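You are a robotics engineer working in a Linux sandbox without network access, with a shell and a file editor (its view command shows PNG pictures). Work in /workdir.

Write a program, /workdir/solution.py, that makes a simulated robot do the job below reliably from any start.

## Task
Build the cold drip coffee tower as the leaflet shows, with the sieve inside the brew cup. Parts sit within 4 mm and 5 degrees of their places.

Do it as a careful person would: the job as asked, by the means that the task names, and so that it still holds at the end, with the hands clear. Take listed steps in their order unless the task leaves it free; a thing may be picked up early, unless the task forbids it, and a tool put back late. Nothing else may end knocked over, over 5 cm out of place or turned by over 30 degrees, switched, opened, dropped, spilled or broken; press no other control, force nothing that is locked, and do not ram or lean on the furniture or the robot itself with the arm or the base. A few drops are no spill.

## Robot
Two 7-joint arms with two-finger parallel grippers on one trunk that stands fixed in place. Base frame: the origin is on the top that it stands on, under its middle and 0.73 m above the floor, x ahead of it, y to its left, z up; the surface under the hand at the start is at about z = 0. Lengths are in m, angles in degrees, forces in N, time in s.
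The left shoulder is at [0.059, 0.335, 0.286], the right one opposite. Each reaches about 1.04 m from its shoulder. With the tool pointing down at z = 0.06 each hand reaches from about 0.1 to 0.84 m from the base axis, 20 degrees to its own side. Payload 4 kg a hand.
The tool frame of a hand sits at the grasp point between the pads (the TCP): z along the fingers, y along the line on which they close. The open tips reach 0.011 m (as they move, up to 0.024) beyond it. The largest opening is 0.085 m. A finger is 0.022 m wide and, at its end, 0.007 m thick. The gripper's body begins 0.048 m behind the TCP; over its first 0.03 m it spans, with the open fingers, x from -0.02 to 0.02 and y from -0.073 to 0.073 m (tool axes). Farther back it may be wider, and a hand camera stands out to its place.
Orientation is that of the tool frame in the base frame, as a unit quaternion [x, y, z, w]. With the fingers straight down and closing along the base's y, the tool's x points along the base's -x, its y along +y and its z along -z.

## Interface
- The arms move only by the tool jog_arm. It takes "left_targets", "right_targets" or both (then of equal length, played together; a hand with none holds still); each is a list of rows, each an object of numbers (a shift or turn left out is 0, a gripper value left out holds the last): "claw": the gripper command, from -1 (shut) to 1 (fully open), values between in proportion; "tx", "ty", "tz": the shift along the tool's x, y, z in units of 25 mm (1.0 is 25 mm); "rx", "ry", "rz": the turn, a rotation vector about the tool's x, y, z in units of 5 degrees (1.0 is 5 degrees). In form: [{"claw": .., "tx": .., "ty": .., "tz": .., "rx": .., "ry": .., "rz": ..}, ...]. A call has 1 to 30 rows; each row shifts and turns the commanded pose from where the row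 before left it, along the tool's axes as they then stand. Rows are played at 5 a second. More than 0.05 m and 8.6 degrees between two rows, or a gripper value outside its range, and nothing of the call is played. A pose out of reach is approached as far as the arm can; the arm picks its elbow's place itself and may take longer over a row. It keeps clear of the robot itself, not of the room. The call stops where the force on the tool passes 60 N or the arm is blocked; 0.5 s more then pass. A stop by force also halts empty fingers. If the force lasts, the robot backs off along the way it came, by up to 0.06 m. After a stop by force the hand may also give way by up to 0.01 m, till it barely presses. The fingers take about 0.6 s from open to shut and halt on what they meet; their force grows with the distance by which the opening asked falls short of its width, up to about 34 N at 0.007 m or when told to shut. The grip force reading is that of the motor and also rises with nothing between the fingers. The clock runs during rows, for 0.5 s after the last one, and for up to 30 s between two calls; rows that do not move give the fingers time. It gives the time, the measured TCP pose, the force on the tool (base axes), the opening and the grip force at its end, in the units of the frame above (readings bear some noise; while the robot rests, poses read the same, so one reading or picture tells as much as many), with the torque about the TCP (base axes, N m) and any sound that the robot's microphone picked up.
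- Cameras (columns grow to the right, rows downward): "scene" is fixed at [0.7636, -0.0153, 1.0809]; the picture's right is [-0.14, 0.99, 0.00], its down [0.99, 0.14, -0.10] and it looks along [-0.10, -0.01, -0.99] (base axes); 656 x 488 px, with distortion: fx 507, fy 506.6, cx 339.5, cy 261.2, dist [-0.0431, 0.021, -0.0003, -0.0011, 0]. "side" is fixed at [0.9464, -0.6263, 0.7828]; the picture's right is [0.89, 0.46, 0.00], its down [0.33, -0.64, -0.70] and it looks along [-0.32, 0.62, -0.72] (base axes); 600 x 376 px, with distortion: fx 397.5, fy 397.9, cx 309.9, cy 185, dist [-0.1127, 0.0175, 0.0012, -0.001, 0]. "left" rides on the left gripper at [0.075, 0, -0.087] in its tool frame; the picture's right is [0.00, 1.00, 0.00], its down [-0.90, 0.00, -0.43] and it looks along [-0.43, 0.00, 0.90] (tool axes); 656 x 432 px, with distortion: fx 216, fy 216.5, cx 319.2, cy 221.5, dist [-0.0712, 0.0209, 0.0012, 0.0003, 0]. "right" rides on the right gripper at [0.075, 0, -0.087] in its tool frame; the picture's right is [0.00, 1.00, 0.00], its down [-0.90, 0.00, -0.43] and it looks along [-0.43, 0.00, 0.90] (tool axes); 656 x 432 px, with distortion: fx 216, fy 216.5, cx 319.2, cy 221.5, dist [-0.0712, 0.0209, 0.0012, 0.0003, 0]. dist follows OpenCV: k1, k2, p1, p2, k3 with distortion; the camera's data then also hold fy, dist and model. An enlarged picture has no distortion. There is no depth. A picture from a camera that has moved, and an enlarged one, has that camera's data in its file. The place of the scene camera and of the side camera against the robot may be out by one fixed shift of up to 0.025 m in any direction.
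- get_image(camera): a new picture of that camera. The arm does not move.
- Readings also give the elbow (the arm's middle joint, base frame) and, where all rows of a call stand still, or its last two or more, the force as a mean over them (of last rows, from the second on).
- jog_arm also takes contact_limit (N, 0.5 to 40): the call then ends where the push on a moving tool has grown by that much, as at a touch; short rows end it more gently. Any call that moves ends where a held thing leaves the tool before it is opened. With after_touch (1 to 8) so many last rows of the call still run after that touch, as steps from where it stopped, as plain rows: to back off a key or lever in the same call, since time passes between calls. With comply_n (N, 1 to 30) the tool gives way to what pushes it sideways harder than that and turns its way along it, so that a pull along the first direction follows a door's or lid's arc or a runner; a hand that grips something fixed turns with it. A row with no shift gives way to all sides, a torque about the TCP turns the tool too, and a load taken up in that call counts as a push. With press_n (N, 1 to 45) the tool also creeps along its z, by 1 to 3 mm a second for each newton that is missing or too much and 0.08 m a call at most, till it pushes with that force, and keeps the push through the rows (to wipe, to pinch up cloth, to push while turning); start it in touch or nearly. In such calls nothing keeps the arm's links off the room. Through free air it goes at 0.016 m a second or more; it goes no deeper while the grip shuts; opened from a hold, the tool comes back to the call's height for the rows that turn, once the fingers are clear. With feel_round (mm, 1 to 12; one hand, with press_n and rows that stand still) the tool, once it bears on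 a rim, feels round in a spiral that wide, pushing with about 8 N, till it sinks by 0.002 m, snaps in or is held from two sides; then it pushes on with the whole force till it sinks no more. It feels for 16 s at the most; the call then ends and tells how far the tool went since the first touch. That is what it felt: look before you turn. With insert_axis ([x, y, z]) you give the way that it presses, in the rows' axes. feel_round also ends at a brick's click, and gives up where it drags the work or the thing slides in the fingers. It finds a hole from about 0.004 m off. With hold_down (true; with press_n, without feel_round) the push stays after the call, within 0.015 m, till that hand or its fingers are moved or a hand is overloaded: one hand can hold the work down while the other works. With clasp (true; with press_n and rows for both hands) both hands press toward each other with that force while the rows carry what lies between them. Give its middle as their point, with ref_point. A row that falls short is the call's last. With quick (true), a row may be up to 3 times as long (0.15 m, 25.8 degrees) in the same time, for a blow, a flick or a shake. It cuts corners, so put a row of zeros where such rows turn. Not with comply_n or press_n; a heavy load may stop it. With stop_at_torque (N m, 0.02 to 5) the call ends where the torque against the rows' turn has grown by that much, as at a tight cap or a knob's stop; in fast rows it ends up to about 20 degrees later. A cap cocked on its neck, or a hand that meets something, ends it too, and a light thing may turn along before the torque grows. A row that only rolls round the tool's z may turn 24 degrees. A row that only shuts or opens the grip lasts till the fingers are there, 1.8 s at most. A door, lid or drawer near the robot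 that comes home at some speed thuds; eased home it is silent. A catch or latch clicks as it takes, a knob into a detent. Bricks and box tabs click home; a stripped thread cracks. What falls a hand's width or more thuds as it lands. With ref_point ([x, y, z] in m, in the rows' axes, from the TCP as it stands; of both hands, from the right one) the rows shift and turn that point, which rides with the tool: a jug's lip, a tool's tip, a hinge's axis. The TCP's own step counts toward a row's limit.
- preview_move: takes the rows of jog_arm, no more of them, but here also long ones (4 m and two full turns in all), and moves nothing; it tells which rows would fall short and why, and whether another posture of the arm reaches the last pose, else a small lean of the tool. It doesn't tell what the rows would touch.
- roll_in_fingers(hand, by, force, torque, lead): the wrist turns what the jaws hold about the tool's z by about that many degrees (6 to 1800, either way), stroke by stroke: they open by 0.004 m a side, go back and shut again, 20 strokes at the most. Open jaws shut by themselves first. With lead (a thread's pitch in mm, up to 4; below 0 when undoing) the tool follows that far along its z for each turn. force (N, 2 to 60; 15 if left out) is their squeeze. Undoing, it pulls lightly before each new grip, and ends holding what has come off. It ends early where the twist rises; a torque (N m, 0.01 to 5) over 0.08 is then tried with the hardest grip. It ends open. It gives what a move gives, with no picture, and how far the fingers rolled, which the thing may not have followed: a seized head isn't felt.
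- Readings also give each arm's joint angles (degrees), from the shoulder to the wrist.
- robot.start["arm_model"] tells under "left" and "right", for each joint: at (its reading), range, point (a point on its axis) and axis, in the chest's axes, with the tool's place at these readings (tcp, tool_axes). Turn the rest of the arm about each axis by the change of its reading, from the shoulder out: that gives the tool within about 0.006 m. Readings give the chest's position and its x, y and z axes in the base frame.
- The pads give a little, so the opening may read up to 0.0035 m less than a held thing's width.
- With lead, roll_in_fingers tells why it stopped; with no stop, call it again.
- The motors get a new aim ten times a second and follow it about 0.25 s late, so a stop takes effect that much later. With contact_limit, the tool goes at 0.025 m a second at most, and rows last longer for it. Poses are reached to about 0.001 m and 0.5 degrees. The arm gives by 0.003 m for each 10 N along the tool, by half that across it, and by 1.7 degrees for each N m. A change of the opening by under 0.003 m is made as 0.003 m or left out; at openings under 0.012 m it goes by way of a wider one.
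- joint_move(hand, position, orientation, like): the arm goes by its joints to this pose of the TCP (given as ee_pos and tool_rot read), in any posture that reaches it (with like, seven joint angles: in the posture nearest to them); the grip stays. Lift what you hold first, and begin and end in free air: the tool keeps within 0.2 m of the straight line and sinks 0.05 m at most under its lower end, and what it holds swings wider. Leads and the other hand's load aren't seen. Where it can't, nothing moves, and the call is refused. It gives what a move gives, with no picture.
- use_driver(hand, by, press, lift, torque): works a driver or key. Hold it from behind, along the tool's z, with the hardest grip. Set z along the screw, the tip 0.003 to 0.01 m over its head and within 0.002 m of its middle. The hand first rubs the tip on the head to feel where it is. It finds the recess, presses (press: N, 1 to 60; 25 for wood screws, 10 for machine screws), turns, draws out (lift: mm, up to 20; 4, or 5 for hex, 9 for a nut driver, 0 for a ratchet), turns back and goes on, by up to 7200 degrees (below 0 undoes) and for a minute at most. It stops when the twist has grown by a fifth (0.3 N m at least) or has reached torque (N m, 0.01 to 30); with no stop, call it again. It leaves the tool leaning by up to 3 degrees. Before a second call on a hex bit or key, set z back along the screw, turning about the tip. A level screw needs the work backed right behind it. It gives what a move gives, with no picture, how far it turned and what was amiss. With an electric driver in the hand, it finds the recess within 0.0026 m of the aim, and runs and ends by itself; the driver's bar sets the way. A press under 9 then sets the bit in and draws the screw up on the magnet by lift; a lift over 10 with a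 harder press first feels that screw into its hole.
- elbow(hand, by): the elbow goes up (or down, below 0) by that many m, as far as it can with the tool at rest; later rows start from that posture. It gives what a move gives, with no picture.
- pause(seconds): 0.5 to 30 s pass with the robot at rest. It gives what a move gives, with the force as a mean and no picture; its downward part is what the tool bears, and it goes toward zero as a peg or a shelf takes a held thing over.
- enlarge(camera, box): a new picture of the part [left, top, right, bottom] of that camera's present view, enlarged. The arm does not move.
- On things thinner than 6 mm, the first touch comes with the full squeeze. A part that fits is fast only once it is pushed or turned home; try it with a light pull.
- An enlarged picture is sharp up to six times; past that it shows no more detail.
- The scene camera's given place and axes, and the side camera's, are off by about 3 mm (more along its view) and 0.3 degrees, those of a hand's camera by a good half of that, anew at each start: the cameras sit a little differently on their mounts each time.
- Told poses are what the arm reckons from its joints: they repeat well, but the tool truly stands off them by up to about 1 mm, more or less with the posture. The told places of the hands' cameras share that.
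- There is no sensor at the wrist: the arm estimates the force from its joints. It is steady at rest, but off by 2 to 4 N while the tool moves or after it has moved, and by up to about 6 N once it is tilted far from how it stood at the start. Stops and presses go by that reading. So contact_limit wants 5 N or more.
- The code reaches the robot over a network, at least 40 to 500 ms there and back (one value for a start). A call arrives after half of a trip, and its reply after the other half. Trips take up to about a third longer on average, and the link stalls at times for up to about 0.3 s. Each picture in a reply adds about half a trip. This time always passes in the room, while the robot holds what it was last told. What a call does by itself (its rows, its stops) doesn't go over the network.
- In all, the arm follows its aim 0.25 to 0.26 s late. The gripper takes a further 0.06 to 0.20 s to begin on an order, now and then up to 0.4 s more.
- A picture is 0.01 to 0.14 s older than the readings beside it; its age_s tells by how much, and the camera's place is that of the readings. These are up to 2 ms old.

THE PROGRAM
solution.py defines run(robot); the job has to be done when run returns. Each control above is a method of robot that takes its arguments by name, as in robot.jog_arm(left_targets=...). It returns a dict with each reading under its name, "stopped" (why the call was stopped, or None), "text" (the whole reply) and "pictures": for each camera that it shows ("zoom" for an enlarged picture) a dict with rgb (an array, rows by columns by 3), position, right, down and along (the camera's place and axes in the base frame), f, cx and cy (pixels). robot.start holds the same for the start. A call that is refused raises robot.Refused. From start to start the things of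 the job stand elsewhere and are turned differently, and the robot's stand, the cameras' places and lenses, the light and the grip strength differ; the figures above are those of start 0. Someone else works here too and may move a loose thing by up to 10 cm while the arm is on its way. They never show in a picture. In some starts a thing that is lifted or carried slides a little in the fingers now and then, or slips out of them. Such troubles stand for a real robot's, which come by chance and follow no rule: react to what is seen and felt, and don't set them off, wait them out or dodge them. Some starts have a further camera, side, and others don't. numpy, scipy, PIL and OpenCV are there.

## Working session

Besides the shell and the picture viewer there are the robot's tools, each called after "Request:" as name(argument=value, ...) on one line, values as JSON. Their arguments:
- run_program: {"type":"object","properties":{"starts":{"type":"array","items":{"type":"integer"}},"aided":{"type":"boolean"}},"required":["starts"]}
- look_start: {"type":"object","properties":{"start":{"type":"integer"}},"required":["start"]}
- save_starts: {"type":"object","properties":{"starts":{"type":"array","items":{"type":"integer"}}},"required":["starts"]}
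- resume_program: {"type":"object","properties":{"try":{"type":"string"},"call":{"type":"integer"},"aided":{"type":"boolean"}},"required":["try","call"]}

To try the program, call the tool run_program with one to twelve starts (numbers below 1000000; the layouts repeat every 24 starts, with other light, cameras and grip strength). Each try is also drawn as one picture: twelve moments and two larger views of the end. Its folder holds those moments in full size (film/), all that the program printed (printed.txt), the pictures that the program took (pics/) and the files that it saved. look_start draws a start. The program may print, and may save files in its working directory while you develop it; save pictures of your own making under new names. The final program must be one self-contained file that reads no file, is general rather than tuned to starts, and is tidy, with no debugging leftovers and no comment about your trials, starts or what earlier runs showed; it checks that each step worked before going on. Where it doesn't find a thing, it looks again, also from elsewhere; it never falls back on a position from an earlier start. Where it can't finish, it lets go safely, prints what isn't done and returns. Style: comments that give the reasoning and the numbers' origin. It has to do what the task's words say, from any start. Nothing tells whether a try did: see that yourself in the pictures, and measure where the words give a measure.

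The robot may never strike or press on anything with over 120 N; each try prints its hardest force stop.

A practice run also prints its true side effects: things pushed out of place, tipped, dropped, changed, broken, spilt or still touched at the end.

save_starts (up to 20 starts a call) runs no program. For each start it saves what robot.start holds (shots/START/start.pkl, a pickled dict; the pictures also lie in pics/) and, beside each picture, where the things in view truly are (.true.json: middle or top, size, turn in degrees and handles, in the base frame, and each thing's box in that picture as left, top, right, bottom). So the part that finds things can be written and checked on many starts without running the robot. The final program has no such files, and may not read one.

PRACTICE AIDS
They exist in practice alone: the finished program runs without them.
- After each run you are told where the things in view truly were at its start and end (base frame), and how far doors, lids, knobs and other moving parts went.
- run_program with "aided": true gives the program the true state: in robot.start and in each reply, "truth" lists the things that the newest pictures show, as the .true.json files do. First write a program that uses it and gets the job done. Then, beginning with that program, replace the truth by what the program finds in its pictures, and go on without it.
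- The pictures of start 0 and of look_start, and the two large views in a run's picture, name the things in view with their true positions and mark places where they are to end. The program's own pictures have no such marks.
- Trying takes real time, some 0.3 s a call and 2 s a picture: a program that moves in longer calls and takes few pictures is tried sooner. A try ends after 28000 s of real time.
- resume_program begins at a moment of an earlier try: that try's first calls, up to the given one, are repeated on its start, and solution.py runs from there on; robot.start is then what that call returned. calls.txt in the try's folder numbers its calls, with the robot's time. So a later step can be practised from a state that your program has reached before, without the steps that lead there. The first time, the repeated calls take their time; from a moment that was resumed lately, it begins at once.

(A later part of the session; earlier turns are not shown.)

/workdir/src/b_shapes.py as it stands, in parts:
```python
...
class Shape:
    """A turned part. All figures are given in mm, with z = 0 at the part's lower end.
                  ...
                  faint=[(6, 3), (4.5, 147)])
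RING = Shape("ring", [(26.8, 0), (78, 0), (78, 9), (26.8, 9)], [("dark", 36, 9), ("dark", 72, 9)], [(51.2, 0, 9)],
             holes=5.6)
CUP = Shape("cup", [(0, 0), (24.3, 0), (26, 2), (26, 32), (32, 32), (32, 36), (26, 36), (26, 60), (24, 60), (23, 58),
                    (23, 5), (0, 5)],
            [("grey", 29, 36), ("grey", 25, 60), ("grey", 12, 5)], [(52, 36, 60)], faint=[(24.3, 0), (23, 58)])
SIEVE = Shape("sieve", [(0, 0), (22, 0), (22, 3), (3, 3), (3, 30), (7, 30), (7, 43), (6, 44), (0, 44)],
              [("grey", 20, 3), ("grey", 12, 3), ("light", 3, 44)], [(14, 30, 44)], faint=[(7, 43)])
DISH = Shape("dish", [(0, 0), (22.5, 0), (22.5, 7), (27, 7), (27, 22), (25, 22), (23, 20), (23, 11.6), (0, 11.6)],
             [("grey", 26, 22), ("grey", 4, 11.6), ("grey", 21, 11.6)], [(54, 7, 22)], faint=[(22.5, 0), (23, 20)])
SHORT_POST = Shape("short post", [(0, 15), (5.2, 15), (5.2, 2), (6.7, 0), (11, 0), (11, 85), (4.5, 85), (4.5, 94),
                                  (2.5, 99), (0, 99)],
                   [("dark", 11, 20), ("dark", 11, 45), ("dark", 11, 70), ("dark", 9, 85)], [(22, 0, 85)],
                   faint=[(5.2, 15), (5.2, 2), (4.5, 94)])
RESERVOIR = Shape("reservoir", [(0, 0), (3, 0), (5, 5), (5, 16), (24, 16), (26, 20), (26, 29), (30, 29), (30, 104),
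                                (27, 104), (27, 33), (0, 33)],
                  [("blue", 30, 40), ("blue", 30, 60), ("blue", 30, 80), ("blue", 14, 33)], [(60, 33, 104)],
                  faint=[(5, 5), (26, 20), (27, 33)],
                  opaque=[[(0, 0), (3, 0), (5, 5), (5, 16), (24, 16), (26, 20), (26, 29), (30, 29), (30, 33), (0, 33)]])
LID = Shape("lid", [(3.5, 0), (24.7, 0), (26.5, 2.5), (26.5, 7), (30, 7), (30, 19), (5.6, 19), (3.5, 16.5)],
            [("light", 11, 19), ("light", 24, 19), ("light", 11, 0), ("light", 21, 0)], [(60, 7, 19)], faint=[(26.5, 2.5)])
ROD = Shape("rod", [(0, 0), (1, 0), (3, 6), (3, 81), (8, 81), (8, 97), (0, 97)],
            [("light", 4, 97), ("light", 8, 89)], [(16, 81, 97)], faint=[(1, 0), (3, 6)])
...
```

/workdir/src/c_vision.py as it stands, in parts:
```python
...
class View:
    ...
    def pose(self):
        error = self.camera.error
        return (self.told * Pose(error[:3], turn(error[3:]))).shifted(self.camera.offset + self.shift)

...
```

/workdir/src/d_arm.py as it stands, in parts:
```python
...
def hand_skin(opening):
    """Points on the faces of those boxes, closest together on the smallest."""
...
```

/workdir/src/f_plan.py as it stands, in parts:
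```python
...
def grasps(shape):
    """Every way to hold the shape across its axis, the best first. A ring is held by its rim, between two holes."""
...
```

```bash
            if strains[index] < 1 and min(gap, cloud[:, 2].min() - self.table.level) > 45 * MM:
                return tools[index]
        raise Trouble(f"the {arm.name} arm has no place to look from")

    def watch_pose(self, arm, place):
        """Where the other hand sees the held part, and what bears it, from the side and across this hand's view."""
        watcher, thing = self.other(arm), arm.load
        mouth = place.pose.p + UP * place.entry
        seated = Thing(thing.shape, thing.pose.shifted(place.pose.p - thing.pose.p))
        points = np.r_[seated.skin, thing.skin]
        eyes = np.array([mouth + 0.37 * (np.cos(rise) * around(1, watcher.side * bearing)[0] + np.sin(rise) * UP)
                         for rise in np.array((20, 30, 42)) * DEG for bearing in np.arange(45, 136, 15) * DEG])
        seen = np.array([in_sight(points, eye, [*self.table.things(thing), arm.hand]).mean() for eye in eyes])
        apart = np.sin(angle(eyes - mouth, (arm.pose * arm.mount).p - mouth))
        return self.vantage(watcher, (mouth + thing.middle) / 2, eyes, 3 * (1 - seen) + 2 * (1 - apart))


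E
sed -i 's/^import functools$/import functools\nimport itertools/' src/a_head.py
cat > src/g_job.py <<'E'
# ---------------------------------------------------------------- the job

# The leaflet's steps: the part, which earlier part of the tower bears it (0 is the base), and the figures of its Place.
# The fingers are too thick to open inside the cup, so the sieve is let go 15 mm over the cup's floor.
STEPS = [(CARAFE, 0, (0, 0, 20), 5),
         *[(LONG_POST, 0, PITCH / MM * way + (0, 0, 6), 14) for way in around(3)],
         (RING, 0, (0, 0, 136), 22),
         (CUP, 5, (0, 0, -23), 32),
         (SIEVE, 6, (0, 0, 5), 55, 15),
         (DISH, 6, (0, 0, 53), 7),
         *[(SHORT_POST, post, (0, 0, 139), 13) for post in (2, 3, 4)],
         (RING, 0, (0, 0, 230), 14),
         (RESERVOIR, 12, (0, 0, -20), 29),
         (LID, 13, (0, 0, 97), 7),
         (ROD, 14, (0, 0, -62), 81)]
TRIES = 8  # for each step


class Job:
    def __init__(self, robot):
        readings = dict(robot.start)
        self.arms = [Arm(robot, name, readings) for name in HANDS]
        self.scene = Camera(robot, "scene")
        self.table = Table()
        self.plan = Planner(self.table, self.arms)
        self.mat = None  # low and high corner
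        self.origin = None  # where the part in hand was taken from
        self.failures = 0  # at the present step

    # ---- moving

    def go(self, arm, goal, within=6 * MM):
        *stops, goal = self.plan.route(arm, goal)
        stride = 28 * MM if arm.load else 45 * MM
        for stop in stops:
            if min(norm(stop.p - arm.pose.p) + 0.1 * norm(turn_between(stop.R, arm.pose.R)), norm(stop.p - goal.p)) > 3 * MM:
                arm.move(stop, stride, max(within, 6 * MM))
        arm.move(goal, stride, within)

    @staticmethod
    def parking(arm):
        """High beside the arm's own end of the mat, where it hides nothing from the scene camera."""
        return Pose((0.42, arm.side * 0.52, 0.34), turn(UP * arm.side * 150 * DEG) @ DOWN)

    def park(self, arm):
        goal = self.parking(arm)
        if arm.load:
            goal = Pose(goal.p, arm.pose.R)
        if norm(arm.pose.p - goal.p) > 30 * MM:
            self.go(arm, goal, 25 * MM)

    # ---- finding things

    def places(self, margin):
        return tiles(self.mat[0] - (margin, margin, 0), self.mat[1] + (margin, margin, 0))

    def scene_views(self, margin):
        """Enlarged pictures along the mat, which overlap by more than a ring's width."""
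        low, high = self.mat
        reach = (high[0] - low[0]) / 2 + margin + 70 * MM
        middles = np.linspace(low[1] + 0.1 - margin, high[1] - 0.1 + margin, 2 + int((high[1] - low[1]) / 0.3))
        return [self.scene.look(camera_pose(self.scene.lens).shifted(self.scene.offset),
                                ((low[0] + high[0]) / 2, y, low[2]) + reach * around(12), [arm.hand for arm in self.arms])
                for y in middles]

    def measure_mat(self, view):
        self.scene.mat, pixels = find_mat(view.rgb)
        self.mat = np.percentile(view.on_level(pixels, self.table.level), (0.5, 99.5), axis=0)

    def learn_hand(self, arm, base):
        """Looks at the base with the hand turned four ways, which parts the camera's error from the base's place."""
        # Nothing as laid out stands higher than 0.17 m.
        over = Pose(base.pose.p * (1, 1, 0) + UP * 0.22, DOWN)
        turns = over * spins(24)
        views = []
        for roll, pitch in ((-135, 0), (-45, 12), (45, 0), (135, -12)):
            tool = turns[np.argmin(np.abs(arm.posture(turns)[3] + arm.side * roll * DEG))]
            if not views:
                arm.move(tool.raised_to(0.3))
            arm.move(tool.twisted(np.r_[0, 0, 0, tool.R[:, 1] * pitch * DEG], base.middle))
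            if not views:
                wide = arm.look(base.surroundings(70 * MM))
                arm.camera.mat = find_mat(wide.rgb)[0]
                base, _ = locate([wide], base, (), spans((45, 45, 0)), leeway(base, (2, 2, 2), 0, 3), True)
            views.append(arm.look(base.surroundings(10 * MM)))
        base = Thing(BASE, Pose(base.pose.p, frame_on(UP, base.pose.R[:, 0])).raised_to(MAT))
        base = calibrate(views, base, leeway(base, (5, 5, 2), 0, 3))
        arm.move(arm.pose.raised_to(0.3))
        arm.move(self.parking(arm), within=25 * MM)
        if min(agreement([view], [base], ()) for view in views) < LIKELY:
            raise Trouble("the base is not where it was seen")
        return base

    def get_ready(self):
        """Finds the base, ties the three cameras together on it, and finds the parts."""
        for arm in self.arms:
            arm.move(arm.pose.raised_to(max(arm.pose.p[2], 0.34)), within=25 * MM)
            arm.move(self.parking(arm), within=25 * MM)
        for camera in (self.scene, *(arm.camera for arm in self.arms)):
            camera.offset, camera.error = np.zeros(3), np.zeros(6)
        whole = self.scene.look()
        self.measure_mat(whole)
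        views = self.scene_views(0)
        seen, value = self.table.find(BASE, views, self.places(0))
        if value < LIKELY:
            raise Trouble("the base is not in sight")
        left = self.learn_hand(self.arms[0], Thing(BASE, seen.pose.raised_to(MAT)))
        right = self.learn_hand(self.arms[1], left)
        if norm(left.pose.p - right.pose.p) > 8 * MM:
            raise Trouble("the base has been moved")
        base = Thing(BASE, Pose((left.pose.p + right.pose.p) / 2, frame_on(UP, left.pose.R[:, 0] + right.pose.R[:, 0])))
        for camera, own in ((self.arms[0].camera, left), (self.arms[1].camera, right), (self.scene, seen)):
            camera.offset = base.pose.p - own.pose.p
        self.table.tower, self.table.level = [base], base.pose.p[2]
        self.measure_mat(whole)
        self.table.gather(views, self.places(0), self.table.missing())
        self.table.note_fixtures(views, self.places(0))

    def survey(self):
        """Checks every loose part from above, and looks for any that is missing: from above, then with the hands."""
        table = self.table
        for arm in self.arms:
            self.park(arm)
        margin = 0.1
        views = self.scene_views(margin)
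        for thing in table.confirm(views, [thing for thing in table.loose if all(arm.load is not thing for arm in self.arms)]):
            table.loose.remove(thing)
        view = best_view(views, table.tower[0].middle)
        if agreement([view], table.tower, table.loose) < LIKELY:
            moved = spun([view], search([view], table.tower, (), spans((110, 110, 0))), ())
            if agreement([view], moved, table.loose) > LIKELY:
                for thing, there in zip(table.tower, moved):
                    thing.pose = there.pose
        table.gather(views, self.places(margin), table.missing())
        low, high = self.mat
        for y in np.linspace(low[1] + 0.05, high[1] - 0.05, 5):
            arm = self.arms[int(y < 0)]
            if not table.missing() or arm.load:
                continue
            centre = np.array([(low[0] + high[0]) / 2, y, table.level])
            self.park(self.plan.other(arm))
            self.go(arm, self.plan.vantage(arm, centre, centre + 0.42 * UP + 0.12 * around(8), np.zeros(8)), 25 * MM)
            view = arm.look(centre + 0.3 * around(12))
            table.gather([view], [place for place in self.places(margin) if abs(place[1] - y) < 0.16], table.missing())

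    # ---- taking

    def inspect(self, arm, thing, tool):
        """Measures the thing from two sides, ending over it, and checks that its neighbours are where they were."""
        table = self.table
        hover = tool.shifted(-tool.axis * HOVER)
        asides = hover.shifted(70 * MM * around(8) + 20 * MM * UP)
        eyes = (asides * arm.mount).p
        parallax = angle(eyes - thing.middle, (hover * arm.mount).p - thing.middle)
        hidden = [1 - in_sight(thing.skin, eye, [Hand(pose, arm.opening), *table.things(thing)]).mean()
                  for eye, pose in zip(eyes, asides)]
        costs = (np.maximum(arm.strain(asides) - 0.5, 0) * 2 + hidden - parallax
                 + np.maximum(1 - table.clearance(asides.at(arm.skin)) / (25 * MM), 0) * 2)
        self.go(arm, asides[np.argmin(costs)])
        views = [arm.look(thing.surroundings(20 * MM))]
        self.go(arm, hover)
        views.append(arm.look(thing.surroundings(20 * MM)))
        others = table.things(thing)
        if thing.upright:
            coarse, fine = leeway(thing, (12, 12, 10), 0, 4), leeway(thing, (2, 2, 2), 2, 2)
        else:
            coarse, fine = leeway(thing, (12, 12, 15), 18, 6), leeway(thing, (2, 2, 2), 4, 2)
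        found, _ = locate(views, thing, others, coarse, fine)
        found, _ = locate(views, found, others, leeway(found, (2, 2, 2), 4, 2), fine)
        if min(likeness([view], found, others) for view in views) < LIKELY:
            raise Lost(thing, "is not where it was seen")
        thing.pose = found.pose
        near = [other for other in table.loose if other is not thing and norm(other.middle - thing.middle) < 0.19]
        if near and self.failures < 3:
            for other in table.confirm([arm.look(np.concatenate([other.surroundings(15 * MM) for other in near]))], near):
                raise Lost(other, "has been moved")

    def take(self, choice, place):
        """Grips the chosen part and lifts it clear. The choice is made anew where a closer look speaks against it."""
        for _ in range(3):
            arm, thing, grasp, spin = choice
            self.park(self.plan.other(arm))
            arm.grip(grasp.width + 2 * grasp.slack)
            planned = (thing.pose * spin * grasp.pose)[0]
            self.inspect(arm, thing, planned)
            tool = (thing.pose * spin * grasp.pose)[0]
            if angle(tool.axis, planned.axis) < 8 * DEG and self.plan.taking(arm, thing, grasp, spin)[1] is not None:
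                break
            choice = self.plan.choose([thing], place)
            if choice is None:
                raise Trouble(f"there is no way to take the {thing.shape.name}")
        else:
            raise Trouble(f"the {thing.shape.name} looks different each time")
        back = tool.shifted(-tool.axis * HOVER)
        if norm(back.p - arm.pose.p) > 5 * MM:
            arm.move(back)
        arm.move(tool.shifted(-tool.axis * 50 * MM), 15 * MM, 0.8 * MM)
        if arm.feel(tool, 4.5 * MM) > 3 * MM:
            arm.move(back, 15 * MM)
            raise Trouble(f"the hand met something on its way to the {thing.shape.name}")
        arm.move(tool, within=1 * MM)
        arm.grip(0)
        if abs(arm.opening - grasp.width) > 4.5 * MM:
            arm.grip(grasp.width + 2 * grasp.slack)
            arm.move(back, 15 * MM)
            raise Lost(thing, "was not between the fingers")
        arm.load, arm.in_hand, arm.held_width = thing, arm.pose.inverse() * thing.pose, arm.opening
        self.origin = thing.pose
        arm.move(arm.pose.shifted(UP * 35 * MM), 7 * MM)
        return arm

    # ---- setting down

    def register(self, views, anchors, thing):
        """Lines the views up on the things that bear the part, so that it is measured against them and not the arms."""
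        others = self.table.things(*anchors)
        twists, weights = [], []
        for view in views:
            count = len(view.marks(anchors, others, 5)[0])
            if count > 60:
                across = frame_on(thing.middle - view.pose.p)
                view.shift = anchors[0].middle - search([view], anchors, others, spans((4, 4, 0), R=across))[0].middle
            twist = refine([view], anchors, others, leeway(anchors[0], (1, 1, 1), 0, 0.3))
            view.shift = view.shift - twist[:3]
            twists.append(np.r_[-view.shift[:2], 0, 0, 0, twist[5]])
            weights.append(count + 20)
        if agreement(views, anchors, others) < LIKELY:
            raise Trouble(f"the {anchors[0].shape.name} is not where it was seen")
        # What the views agree on is taken to be a move of the things themselves.
        twist, about = np.average(twists, 0, weights), anchors[0].middle
        for anchor in anchors:
            anchor.pose = anchor.pose.twisted(twist, about)
        for view in views:
            view.shift = view.shift + twist[:3]
        return twist[:3]

    def sight(self, arm, thing, place, shift, lean):
        """Measures the part with both hands' cameras; it may be so far out (mm, degrees). Tells whether it was seen."""
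        table = self.table
        anchors = table.tower if place.support in table.tower else [place.support] if place.support in table.fixtures else []
        near = np.concatenate([thing.surroundings(shift * MM)] + [anchor.skin for anchor in anchors])
        near = near[(norm(near - place.pose.p - UP * place.entry) < 0.09) | (np.arange(len(near)) < len(thing.skin))]
        views = [one.look(near, [self.plan.other(one).hand]) for one in (arm, self.plan.other(arm))]
        guess = Thing(thing.shape, thing.pose.shifted(self.register(views, anchors, thing) if anchors else 0))
        others = table.things(thing)
        if arm.load:
            # Between the pads a part can slide and swing, but hardly move across them.
            ring = lean / 3 if thing.shape.holes else 0
            coarse = spans((shift, 3, shift), (ring, lean, ring), arm.pose.R)
        else:
            coarse = leeway(guess, (shift, shift, shift), lean)
        found, value = locate(views, guess, others, coarse, leeway(guess, (1.5, 1.5, 1.5), 2, 2))
        if value > LIKELY:
            thing.pose = found.pose
            if arm.load:
                arm.in_hand = arm.pose.inverse() * thing.pose
        return value > LIKELY

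    @staticmethod
    def seat(thing, place):
        """The thing's pose at the place, turned about its axis as little as it may be."""
        seat = place.pose
        R = turn(swing(thing.pose.axis, seat.axis)) @ thing.pose.R
        if thing.shape.holes:
            R = seat.R @ turn(UP * 120 * DEG * np.round(turn_between(seat.R, R)[2] / (120 * DEG)))
        return Pose(seat.p, R)

    def miss(self, thing, place, lift):
        """How far any point of the thing is from where it would be so high over its seat."""
        return norm(thing.skin - self.seat(thing, place).shifted(UP * lift).at(thing.shape.skin)).max()

    def aim(self, arm, place, lift):
        return self.seat(arm.load, place).shifted(UP * lift) * arm.in_hand.inverse()

    def insert(self, arm, place, dither):
        """Lines the held part up just over its mouth and lowers it in. Tells whether it has got down to its seat."""
        thing, over = arm.load, place.entry + 6 * MM
        for _ in range(4):
            arm.move(self.aim(arm, place, over), 8 * MM, 1 * MM)
            if not self.sight(arm, thing, place, 6, 5) and not self.sight(arm, thing, place, 14, 14):
                return False
            if self.miss(thing, place, over) < 2.5 * MM:
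                break
        else:
            return False
        arm.move(self.aim(arm, place, over - 2 * MM).shifted(dither), within=0.6 * MM)
        left = arm.feel(self.aim(arm, place, place.drop).shifted(dither), 2 * MM)
        if self.sight(arm, thing, place, 5, 5):
            left = max(thing.middle[2] - place.pose.p[2] - place.drop - thing.shape.height / 2,
                       self.miss(thing, place, place.drop) - 2 * MM)
        return left < 3 * MM

    def let_go(self, arm, release):
        arm.load = None
        arm.grip(arm.held_width + 2 * release)
        arm.move(arm.pose.shifted(-arm.pose.axis * 25 * MM), 6 * MM)
        arm.move(arm.pose.shifted(-arm.pose.axis * (HOVER - 25 * MM)), 20 * MM)

    def put(self, arm, place):
        """Sets the held part in its place, lets go and checks that it sits there."""
        thing, watcher = arm.load, self.plan.other(arm)
        _, tool = self.plan.setting(arm, thing, arm.in_hand.inverse(), round(arm.held_width, 3), place)
        if tool is None:
            self.put_back(arm)
            raise Trouble(f"the {thing.shape.name} was held badly")
        self.park(watcher)
        self.go(arm, tool.shifted(UP * (place.entry - place.drop + ARRIVAL)))
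        self.go(watcher, self.plan.watch_pose(arm, place), 25 * MM)
        watcher.grip(WIDEST)
        # A second and third attempt are a little to either side, in case the pictures mislead.
        for dither in (np.zeros(3), np.zeros(3), *(1.2 * MM * around(3))):
            if not self.sight(arm, thing, place, 14, 14):
                raise Trouble(f"the {thing.shape.name} is not seen in the hand")
            if self.insert(arm, place, dither):
                break
            arm.move(arm.pose.shifted(UP * (place.pose.p[2] + place.entry + 15 * MM - thing.pose.p[2])), 6 * MM)
        else:
            raise Trouble(f"the {thing.shape.name} does not go in")
        self.let_go(arm, place.release)
        thing.pose = self.seat(thing, place)
        if not self.sight(arm, thing, place, 4, 3) and not self.sight(arm, thing, place, 12, 15):
            raise Lost(thing, "is not in its place")
        if self.miss(thing, place, 0) > 3.5 * MM:
            raise Trouble(f"the {thing.shape.name} does not sit right")
        # Of the measured pose only the play to the side is kept; the rest follows from what bears the part.
        thing.pose = Pose(np.r_[thing.middle[:2], place.pose.p[2]], place.pose.R)

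    def put_back(self, arm):
        tool = self.origin * arm.in_hand.inverse()
        self.go(arm, tool.shifted(UP * 45 * MM), 1 * MM)
        arm.feel(tool, 3 * MM)
        self.let_go(arm, 4 * MM)

    # ---- the steps

    def holder(self):
        return next((arm for arm in self.arms if arm.load), None)

    def free_spot(self, thing):
        """The roomiest spot on the mat near the thing, within easy reach."""
        low, high = self.mat
        spots = thing.middle + lattice(spans((200, 200, 0)), 20 * MM, 0)[:, :3]
        spots[:, 2] = self.table.level
        inset = np.array([1, 1, 0]) * (thing.shape.radius + 15 * MM)
        spots = spots[np.all((spots > low + inset)[:, :2] & (spots < high - inset)[:, :2], 1)]
        room = self.table.clearance(spots[:, None] + thing.shape.skin, [thing])
        best = np.argmax(np.minimum(room, 40 * MM) - 0.05 * norm(spots - thing.middle) - 0.1 * np.maximum(spots[:, 0] - 0.62, 0))
        return Place(Thing(thing.shape, Pose(spots[best])), (0, 0, 0), 0)

    def bring(self, shape, place):
        """Brings a part of that shape to the place. One that no single grasp suits is first stood upright on the mat."""
        arm = self.holder()
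        if arm and arm.load.shape is not shape:
            self.put_back(arm)
            arm = None
        if not arm:
            things = [thing for thing in self.table.loose if thing.shape is shape]
            if not things:
                raise Trouble(f"no {shape.name} is found")
            choice = self.plan.choose(things, place)
            if not choice:
                spot = self.free_spot(things[0])
                first = self.plan.choose(things[:1], spot)
                if first:
                    self.put(self.take(first, spot), spot)
                    choice = self.plan.choose(things, place)
            if not choice:
                raise Trouble(f"there is no way to take the {shape.name}")
            arm = self.take(choice, place)
        thing = arm.load
        self.put(arm, place)
        return thing

    def secure_reservoir(self):
        """The reservoir cannot stand on its spout; off its stand it leans on other parts or may fall on them."""
        stand = self.table.stand
        reservoirs = [thing for thing in self.table.loose if thing.shape is RESERVOIR]
        if stand and reservoirs and norm(reservoirs[0].pose.p - stand.pose.p) > 10 * MM:
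            self.bring(RESERVOIR, Place(stand, (0, 0, 1), 16))
            self.survey()

    def next_step(self):
        shape, support, *figures = STEPS[len(self.table.tower) - 1]
        if len(self.table.tower) == 1 and self.failures < 3:
            self.secure_reservoir()
        thing = self.bring(shape, Place(self.table.tower[support], *figures))
        self.table.loose.remove(thing)
        self.table.tower.append(thing)

    def build(self):
        """Goes through the steps; after any trouble it takes stock of the table and goes on from what it finds."""
        stale = False
        while len(self.table.tower) <= len(STEPS) and self.failures < TRIES:
            try:
                if not self.table.tower:
                    self.get_ready()
                    stale = bool(self.table.missing())
                if stale:
                    self.survey()
                self.next_step()
                stale, self.failures = False, 0
            except Trouble as trouble:
                print(f"Trouble: {trouble}.")
                if isinstance(trouble, Lost) and trouble.thing in self.table.loose:
                    self.table.loose.remove(trouble.thing)
                stale, self.failures = True, self.failures + 1
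            self.plan.whim = 0.7 * max(0, self.failures - 1)

    def finish(self):
        for arm in self.arms:
            try:
                if arm.load:
                    self.put_back(arm)
                if self.table.tower:
                    self.park(arm)
            except Trouble as trouble:
                print(f"Trouble: {trouble}.")
        undone = [step[0].name for step in STEPS[max(len(self.table.tower) - 1, 0):]]
        print("Not in place: " + ", ".join(undone) + "." if undone else "The tower is built.")


def run(robot):
    job = Job(robot)
    job.build()
    job.finish()
E
cat > dev/hook.py <<'E'


# ================= development hook (never in the final program)
import pickle as _pk, time as _tm, traceback as _tb, os as _os
_LOG = open('log.txt', 'w'); _S = dict(n=0, job=None, t0=_tm.time())
np.set_printoptions(precision=2, suppress=True, linewidth=200)
def log(*a):
    j = _S['job']; print('%6.1f' % (j.arms[0].readings['time_s'] if j else 0), *a, file=_LOG, flush=True)
def _th(t):
    return (t.shape.name, np.array(t.pose.p), np.array(t.pose.R))
def _vw(v):
    return dict(pic=dict(rgb=cv2.imencode('.png', (v.rgb * 255 + 0.5).astype(np.uint8))[1], position=np.array(v.told.p), right=np.array(v.told.R[:, 0]), down=np.array(v.told.R[:, 1]),
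                         along=np.array(v.told.R[:, 2]), f=v.f, cx=v.centre[0], cy=v.centre[1]), name=v.camera.name, error=v.camera.error.copy(), offset=np.array(v.camera.offset), mat=v.camera.mat,
                shift=np.array(v.shift), hands=[(np.array(h.pose.p), np.array(h.pose.R), h.low, h.high) for h in v.hands])
def _dump(tag, **kw):
    _S['n'] += 1; name = 'd%03d_%s.pkl' % (_S['n'], tag.replace(' ', '_'))
    _pk.dump(kw, open(name, 'wb')); return name
def _desc(t):
    return '%s %s tilt %.1f' % (t.shape.name, np.round(t.pose.p * 1000, 1), angle(t.pose.axis, UP) / DEG)
def _wrap(owner, name, after=None, before=None):
    old = owner[name] if isinstance(owner, dict) else getattr(owner, name)
    def new(*a, **k):
        t = _tm.process_time(); b = before(*a, **k) if before else None
        r = old(*a, **k)
        if after: after(r, b, _tm.process_time() - t, *a, **k)
        return r
    if isinstance(owner, dict): owner[name] = new
    else: setattr(owner, name, new)
def _loc(r, b, dt, views, thing, others, coarse, fine, coloured=False):
    if coloured: return
    n = _dump('loc_' + thing.shape.name, views=[_vw(v) for v in views], thing=_th(thing), found=_th(r[0]), others=[_th(o) for o in others], coarse=coarse, fine=fine)
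    log('  locate', n[:4], _desc(r[0]), 'moved', (r[0].middle - thing.middle) * 1000, '%.1fdeg' % (norm(turn_between(thing.pose.R, r[0].pose.R)) / DEG), 'agr', np.array([agreement([v], [r[0]], others) for v in views]), 'shifts', *[v.shift * 1000 for v in views], '%.1fs' % dt)
_wrap(globals(), 'locate', _loc)
def _gather(r, b, dt, self, views, places, shapes):
    if not shapes: return
    n = _dump('gather', views=[_vw(v) for v in views], places=places, shapes=[s.name for s in shapes], before=b, tower=[_th(t) for t in self.tower], fixtures=[_th(t) for t in self.fixtures], loose=[_th(t) for t in self.loose], level=self.level, truth=_S['truth'])
    log('gather', n[:4], '%.1fs' % dt, 'missing', [s.name for s in self.missing()])
    for t in self.loose[len(b):]: log('   ', _desc(t), '%.2f' % likeness([best_view(views, t.middle)], t, self.things(t)))
_wrap(Table, 'gather', _gather, lambda self, *a: [_th(t) for t in self.loose])
def _confirm(r, b, dt, self, views, things):
    n = _dump('confirm', views=[_vw(v) for v in views], things=[_th(t) for t in things], all=[_th(t) for t in self.things()]) if r else '-'
    log('  confirm', n[:4], [(t.shape.name, round(float(likeness([best_view(views, t.middle)], t, self.things(t))), 2)) for t in things], 'ABSENT' * bool(r), [t.shape.name for t in r])
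_wrap(Table, 'confirm', _confirm)
_wrap(Table, 'note_fixtures', lambda r, b, dt, self, *a: log('stand', self.stand and _desc(self.stand)))
_wrap(globals(), 'calibrate', lambda r, b, dt, views, *a: log('calibrate', views[0].camera.name, _desc(r), views[0].camera.error[:3] * 1000, views[0].camera.error[3:] / DEG, np.array([agreement([v], [r], ()) for v in views]), *[v.shift * 1000 for v in views]))
_wrap(Planner, 'choose', lambda r, b, dt, *a: log('CHOOSE', r and (r[0].name, _desc(r[1]), 'tilt %.0f' % (angle(r[2].pose.axis, -UP) / DEG), r[2].pose.p * 1000, 'slack', r[2].slack, 'cost %.2f' % r[2].cost), '%.1fs' % dt))
def _move(r, b, dt, self, goal, *a, **k):
    e = norm(self.pose.p - goal.p) * 1000
    j = np.array(self.readings[self.name + '_joint angles'])
    if _S.get('verbose') or e > 2 or np.any(np.abs(j) > (168, 120, 168, 142, 168, 114, 170)):
        log('    move', self.name, goal.p, 'err %.1f mm %.2f deg' % (e, norm(turn_between(self.pose.R, goal.R)) / DEG), 'j', j.round().astype(int), 'pred', np.round(np.array(self.posture(self.pose)[1:]) / DEG).astype(int), 'strain %.2f' % self.strain(self.pose))
_wrap(Arm, 'move', _move)
_wrap(Arm, 'feel', lambda r, b, dt, self, *a: log('  feel', self.name, 'left %.1f' % (r * 1000), 'F', np.array(self.readings[self.name + '_ft_force']), 'j', np.round(self.readings[self.name + '_joint angles']).astype(int), self.readings['stopped'] or ''))
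_wrap(Arm, 'grip', lambda r, b, dt, self, w: log('  grip', self.name, '%.1f -> %.1f' % (w * 1000, self.opening * 1000), self.readings[self.name + '_gripper_force']))
def _jog(r, b, dt, self, *a, **k):
    t = self.readings['text'].split('time_s')[0].strip()
    snd = [l for l in self.readings['text'].split('\n') if 'sound' in l.lower() or 'heard' in l.lower()]
    if len(t) > 2 or snd: log('    TEXT', t[:200], snd)
_wrap(Arm, 'jog', _jog)
_wrap(Planner, 'route', lambda r, b, dt, self, arm, goal: (dt > 3 or _S.get('verbose')) and log('    route', arm.name, len(r), '%.1fs' % dt))
_wrap(Job, 'insert', lambda r, b, dt, self, arm, place, d: log('  insert', r, 'miss %.1f' % (self.miss(arm.load, place, place.drop) * 1000)))
_wrap(Job, 'next_step', lambda r, b, dt, self: log('PLACED', _desc(self.table.tower[-1]), 'cpu %.0f real %.0f' % (dt, _tm.time() - _S['t0'])))
_old_trouble = Trouble.__init__
def _tr(self, msg): _old_trouble(self, msg); log('TROUBLE', msg)
Trouble.__init__ = _tr
def run(robot):
    job = _S['job'] = Job(robot); _S['truth'] = robot.start.get('truth')
    try:
        dev(job, robot)
    except Exception:
        log(_tb.format_exc()); print(_tb.format_exc()[-1200:])
    log('END real %.0f' % (_tm.time() - _S['t0']))
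def dev(job, robot):
    job.build(); job.finish()
E
cat > mk.sh <<'E'
#!/bin/bash
# mk.sh [extra files]: builds solution.py; with no argument the clean program
cd /workdir; cat src/*.py "$@" > solution.py; python -m py_compile solution.py
E
chmod +x mk.sh
cat > dev/ready.py <<'E'
def dev(job, robot):
    _S['verbose'] = True
    job.get_ready()
    log('offsets', job.scene.offset * 1000, *[a.camera.offset * 1000 for a in job.arms], 'mat', job.mat.ravel())
E
./mk.sh dev/hook.py dev/ready.py; python - <<'E'
exec(open('/workdir/devlib.py').read())
for s in (CARAFE,LONG_POST,RING,CUP,SIEVE,DISH,SHORT_POST,RESERVOIR,LID,ROD):
    t=time.time(); g=grasps(s); print(s.name,len(g),round(time.time()-t,1),g[0].pose.p*1000,round(g[0].cost,2),len(s.skin))
print(len(hand_skin(0.04)))
E
```

```text
carafe 3876 0.8 [ 0.      0.     85.7723] 0.05 425
long post 3732 0.5 [  0.       0.     124.2364] 0.25 308Traceback (most recent call last):
  File "<stdin>", line 3, in <module>
IndexError: list index out of range
```

```bash
cd /workdir; python - <<'E'
s=open('src/b_shapes.py').read()
s=s.replace('''RING = Shape("ring", [(26.8, 0), (78, 0), (78, 9), (26.8, 9)], [("dark", 36, 9), ("dark", 72, 9)], [(51.2, 0, 9)],''','''# The flat pad in a ring's hole bears on its two edges, which makes the rim 2.3 mm wider to hold.
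RING = Shape("ring", [(26.8, 0), (78, 0), (78, 9), (26.8, 9)], [("dark", 36, 9), ("dark", 72, 9)], [(53.5, 0, 9)],''')
open('src/b_shapes.py','w').write(s)
E
./mk.sh dev/hook.py dev/ready.py; python - <<'E'
exec(open('/workdir/devlib.py').read())
for s in (RING,CUP,SIEVE,DISH,SHORT_POST,RESERVOIR,LID,ROD):
    t=time.time(); g=grasps(s); print(s.name,len(g),round(time.time()-t,1),g[0].pose.p*1000,round(g[0].cost,2),len(s.skin))
print(len(hand_skin(0.04)))
E
```

```text
ring 72 0.0 [25.625  44.3838 17.4293] -0.05 734
cup 1348 0.2 [ 0.      0.     58.2215] 0.85 470
sieve 2280 0.3 [ 0.      0.     51.9804] 0.02 166
dish 2408 0.3 [ 0.      0.     24.3292] 0.05 223
short post 3384 0.4 [ 0.      0.     79.2364] 0.25 216
reservoir 3174 0.4 [ 0.      0.     93.0192] 0.25 653
lid 2304 0.3 [ 0.      0.     23.0192] 0.0 219
rod 2432 0.3 [  0.       0.     103.4456] 0.05 186
1698
```

Request:
run_program(starts=[2], aided=true)

```text
start 2: the program ran to its end; ended at 14 s after 7 calls; force stops 0; side effects: none; picture: runs/010_start2/film.png
truly, at the start (base frame, m): long post middle [0.695, -0.275, 0.085], turned 90.0 degrees; short post middle [0.695, 0.225, 0.058], turned 90.0 degrees; long post middle [0.695, -0.335, 0.085], turned 90.0 degrees; short post middle [0.695, 0.285, 0.058], turned 90.0 degrees; long post middle [0.695, -0.395, 0.085], turned 90.0 degrees; short post middle [0.695, 0.345, 0.058], turned 90.0 degrees; wooden ring middle [0.525, -0.345, 0.023], turned 90.0 degrees; wooden ring middle [0.525, 0.295, 0.023], turned 90.0 degrees; small carafe middle [0.488, -0.211, 0.049], turned -97.0 degrees; steel brew cup middle [0.59, -0.19, 0.038], turned 90.0 degrees; coffee sieve middle [0.663, -0.195, 0.03], turned 110.0 degrees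; white drip dish middle [0.59, 0.14, 0.019], turned 90.0 degrees; blue water reservoir middle [0.48, 0.14, 0.061], turned 90.0 degrees; reservoir lid middle [0.721, 0.108, 0.018], turned 110.0 degrees; brass valve rod middle [0.704, 0.026, 0.057], turned 90.0 degrees; coffee tower leaflet middle [0.253, -0.243, 0.133], turned 87.0 degrees
truly, at the end (base frame, m): long post middle [0.695, -0.275, 0.085], turned 90.0 degrees; short post middle [0.695, 0.225, 0.058], turned 90.0 degrees; long post middle [0.695, -0.335, 0.085], turned 90.0 degrees; short post middle [0.695, 0.285, 0.058], turned 90.0 degrees; long post middle [0.695, -0.395, 0.085], turned 90.0 degrees; short post middle [0.695, 0.345, 0.058], turned 90.0 degrees; wooden ring middle [0.525, -0.345, 0.023], turned 90.0 degrees; wooden ring middle [0.525, 0.295, 0.023], turned 90.0 degrees; small carafe middle [0.488, -0.211, 0.049], turned -97.0 degrees; steel brew cup middle [0.59, -0.19, 0.038], turned 90.0 degrees; coffee sieve middle [0.663, -0.195, 0.03], turned 110.0 degrees; white drip dish middle [0.59, 0.14, 0.019], turned 90.0 degrees; blue water reservoir middle [0.48, 0.14, 0.061], turned 90.0 degrees; reservoir lid middle [0.721, 0.108, 0.018], turned 110.0 degrees; brass valve rod middle [0.704, 0.026, 0.057], turned 90.0 degrees; coffee tower leaflet middle [0.253, -0.243, 0.133], turned 87.0 degrees
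Traceback (most recent call last):
  File "solution.py", line 1624, in run
    dev(job, robot)
    ~~~^^^^^^^^^^^^
  File "solution.py", line 1632, in dev
    job.get_ready()
    ~~~~~~~~~~~~~^^
  File "solution.py", line 1236, in get_ready
    raise Trouble("the base is not in sight")
<run_path>.Trouble: the base is not in sight
```

```bash
cd /workdir; ls; ls runs; wc -l src/*.py dev/*.py devlib.py; cat mk.sh
```

```text
__pycache__
cal9.pkl
dev
devlib.py
meas1.py
mk.sh
mont.py
old
pics
runs
shots
showpk.py
solution.py
src
start0
sum.py
sum2.py
t1.py
t2.py
t3.py
t4.py
t5.py
001_start0
004_start2
005_start2
006_start2
007_start2
008_start20
009_start2
010_start2
   110 src/a_head.py
   176 src/b_shapes.py
   331 src/c_vision.py
   182 src/d_arm.py
   150 src/e_table.py
   181 src/f_plan.py
   425 src/g_job.py
    16 dev/e1.py
    36 dev/e2.py
    46 dev/e3.py
    30 dev/e4.py
    74 dev/hook.py
    78 dev/lib0.py
     4 dev/ready.py
    38 devlib.py
  1877 total
#!/bin/bash
# mk.sh [extra files]: builds solution.py; with no argument the clean program
cd /workdir; cat src/*.py "$@" > solution.py; python -m py_compile solution.py
```

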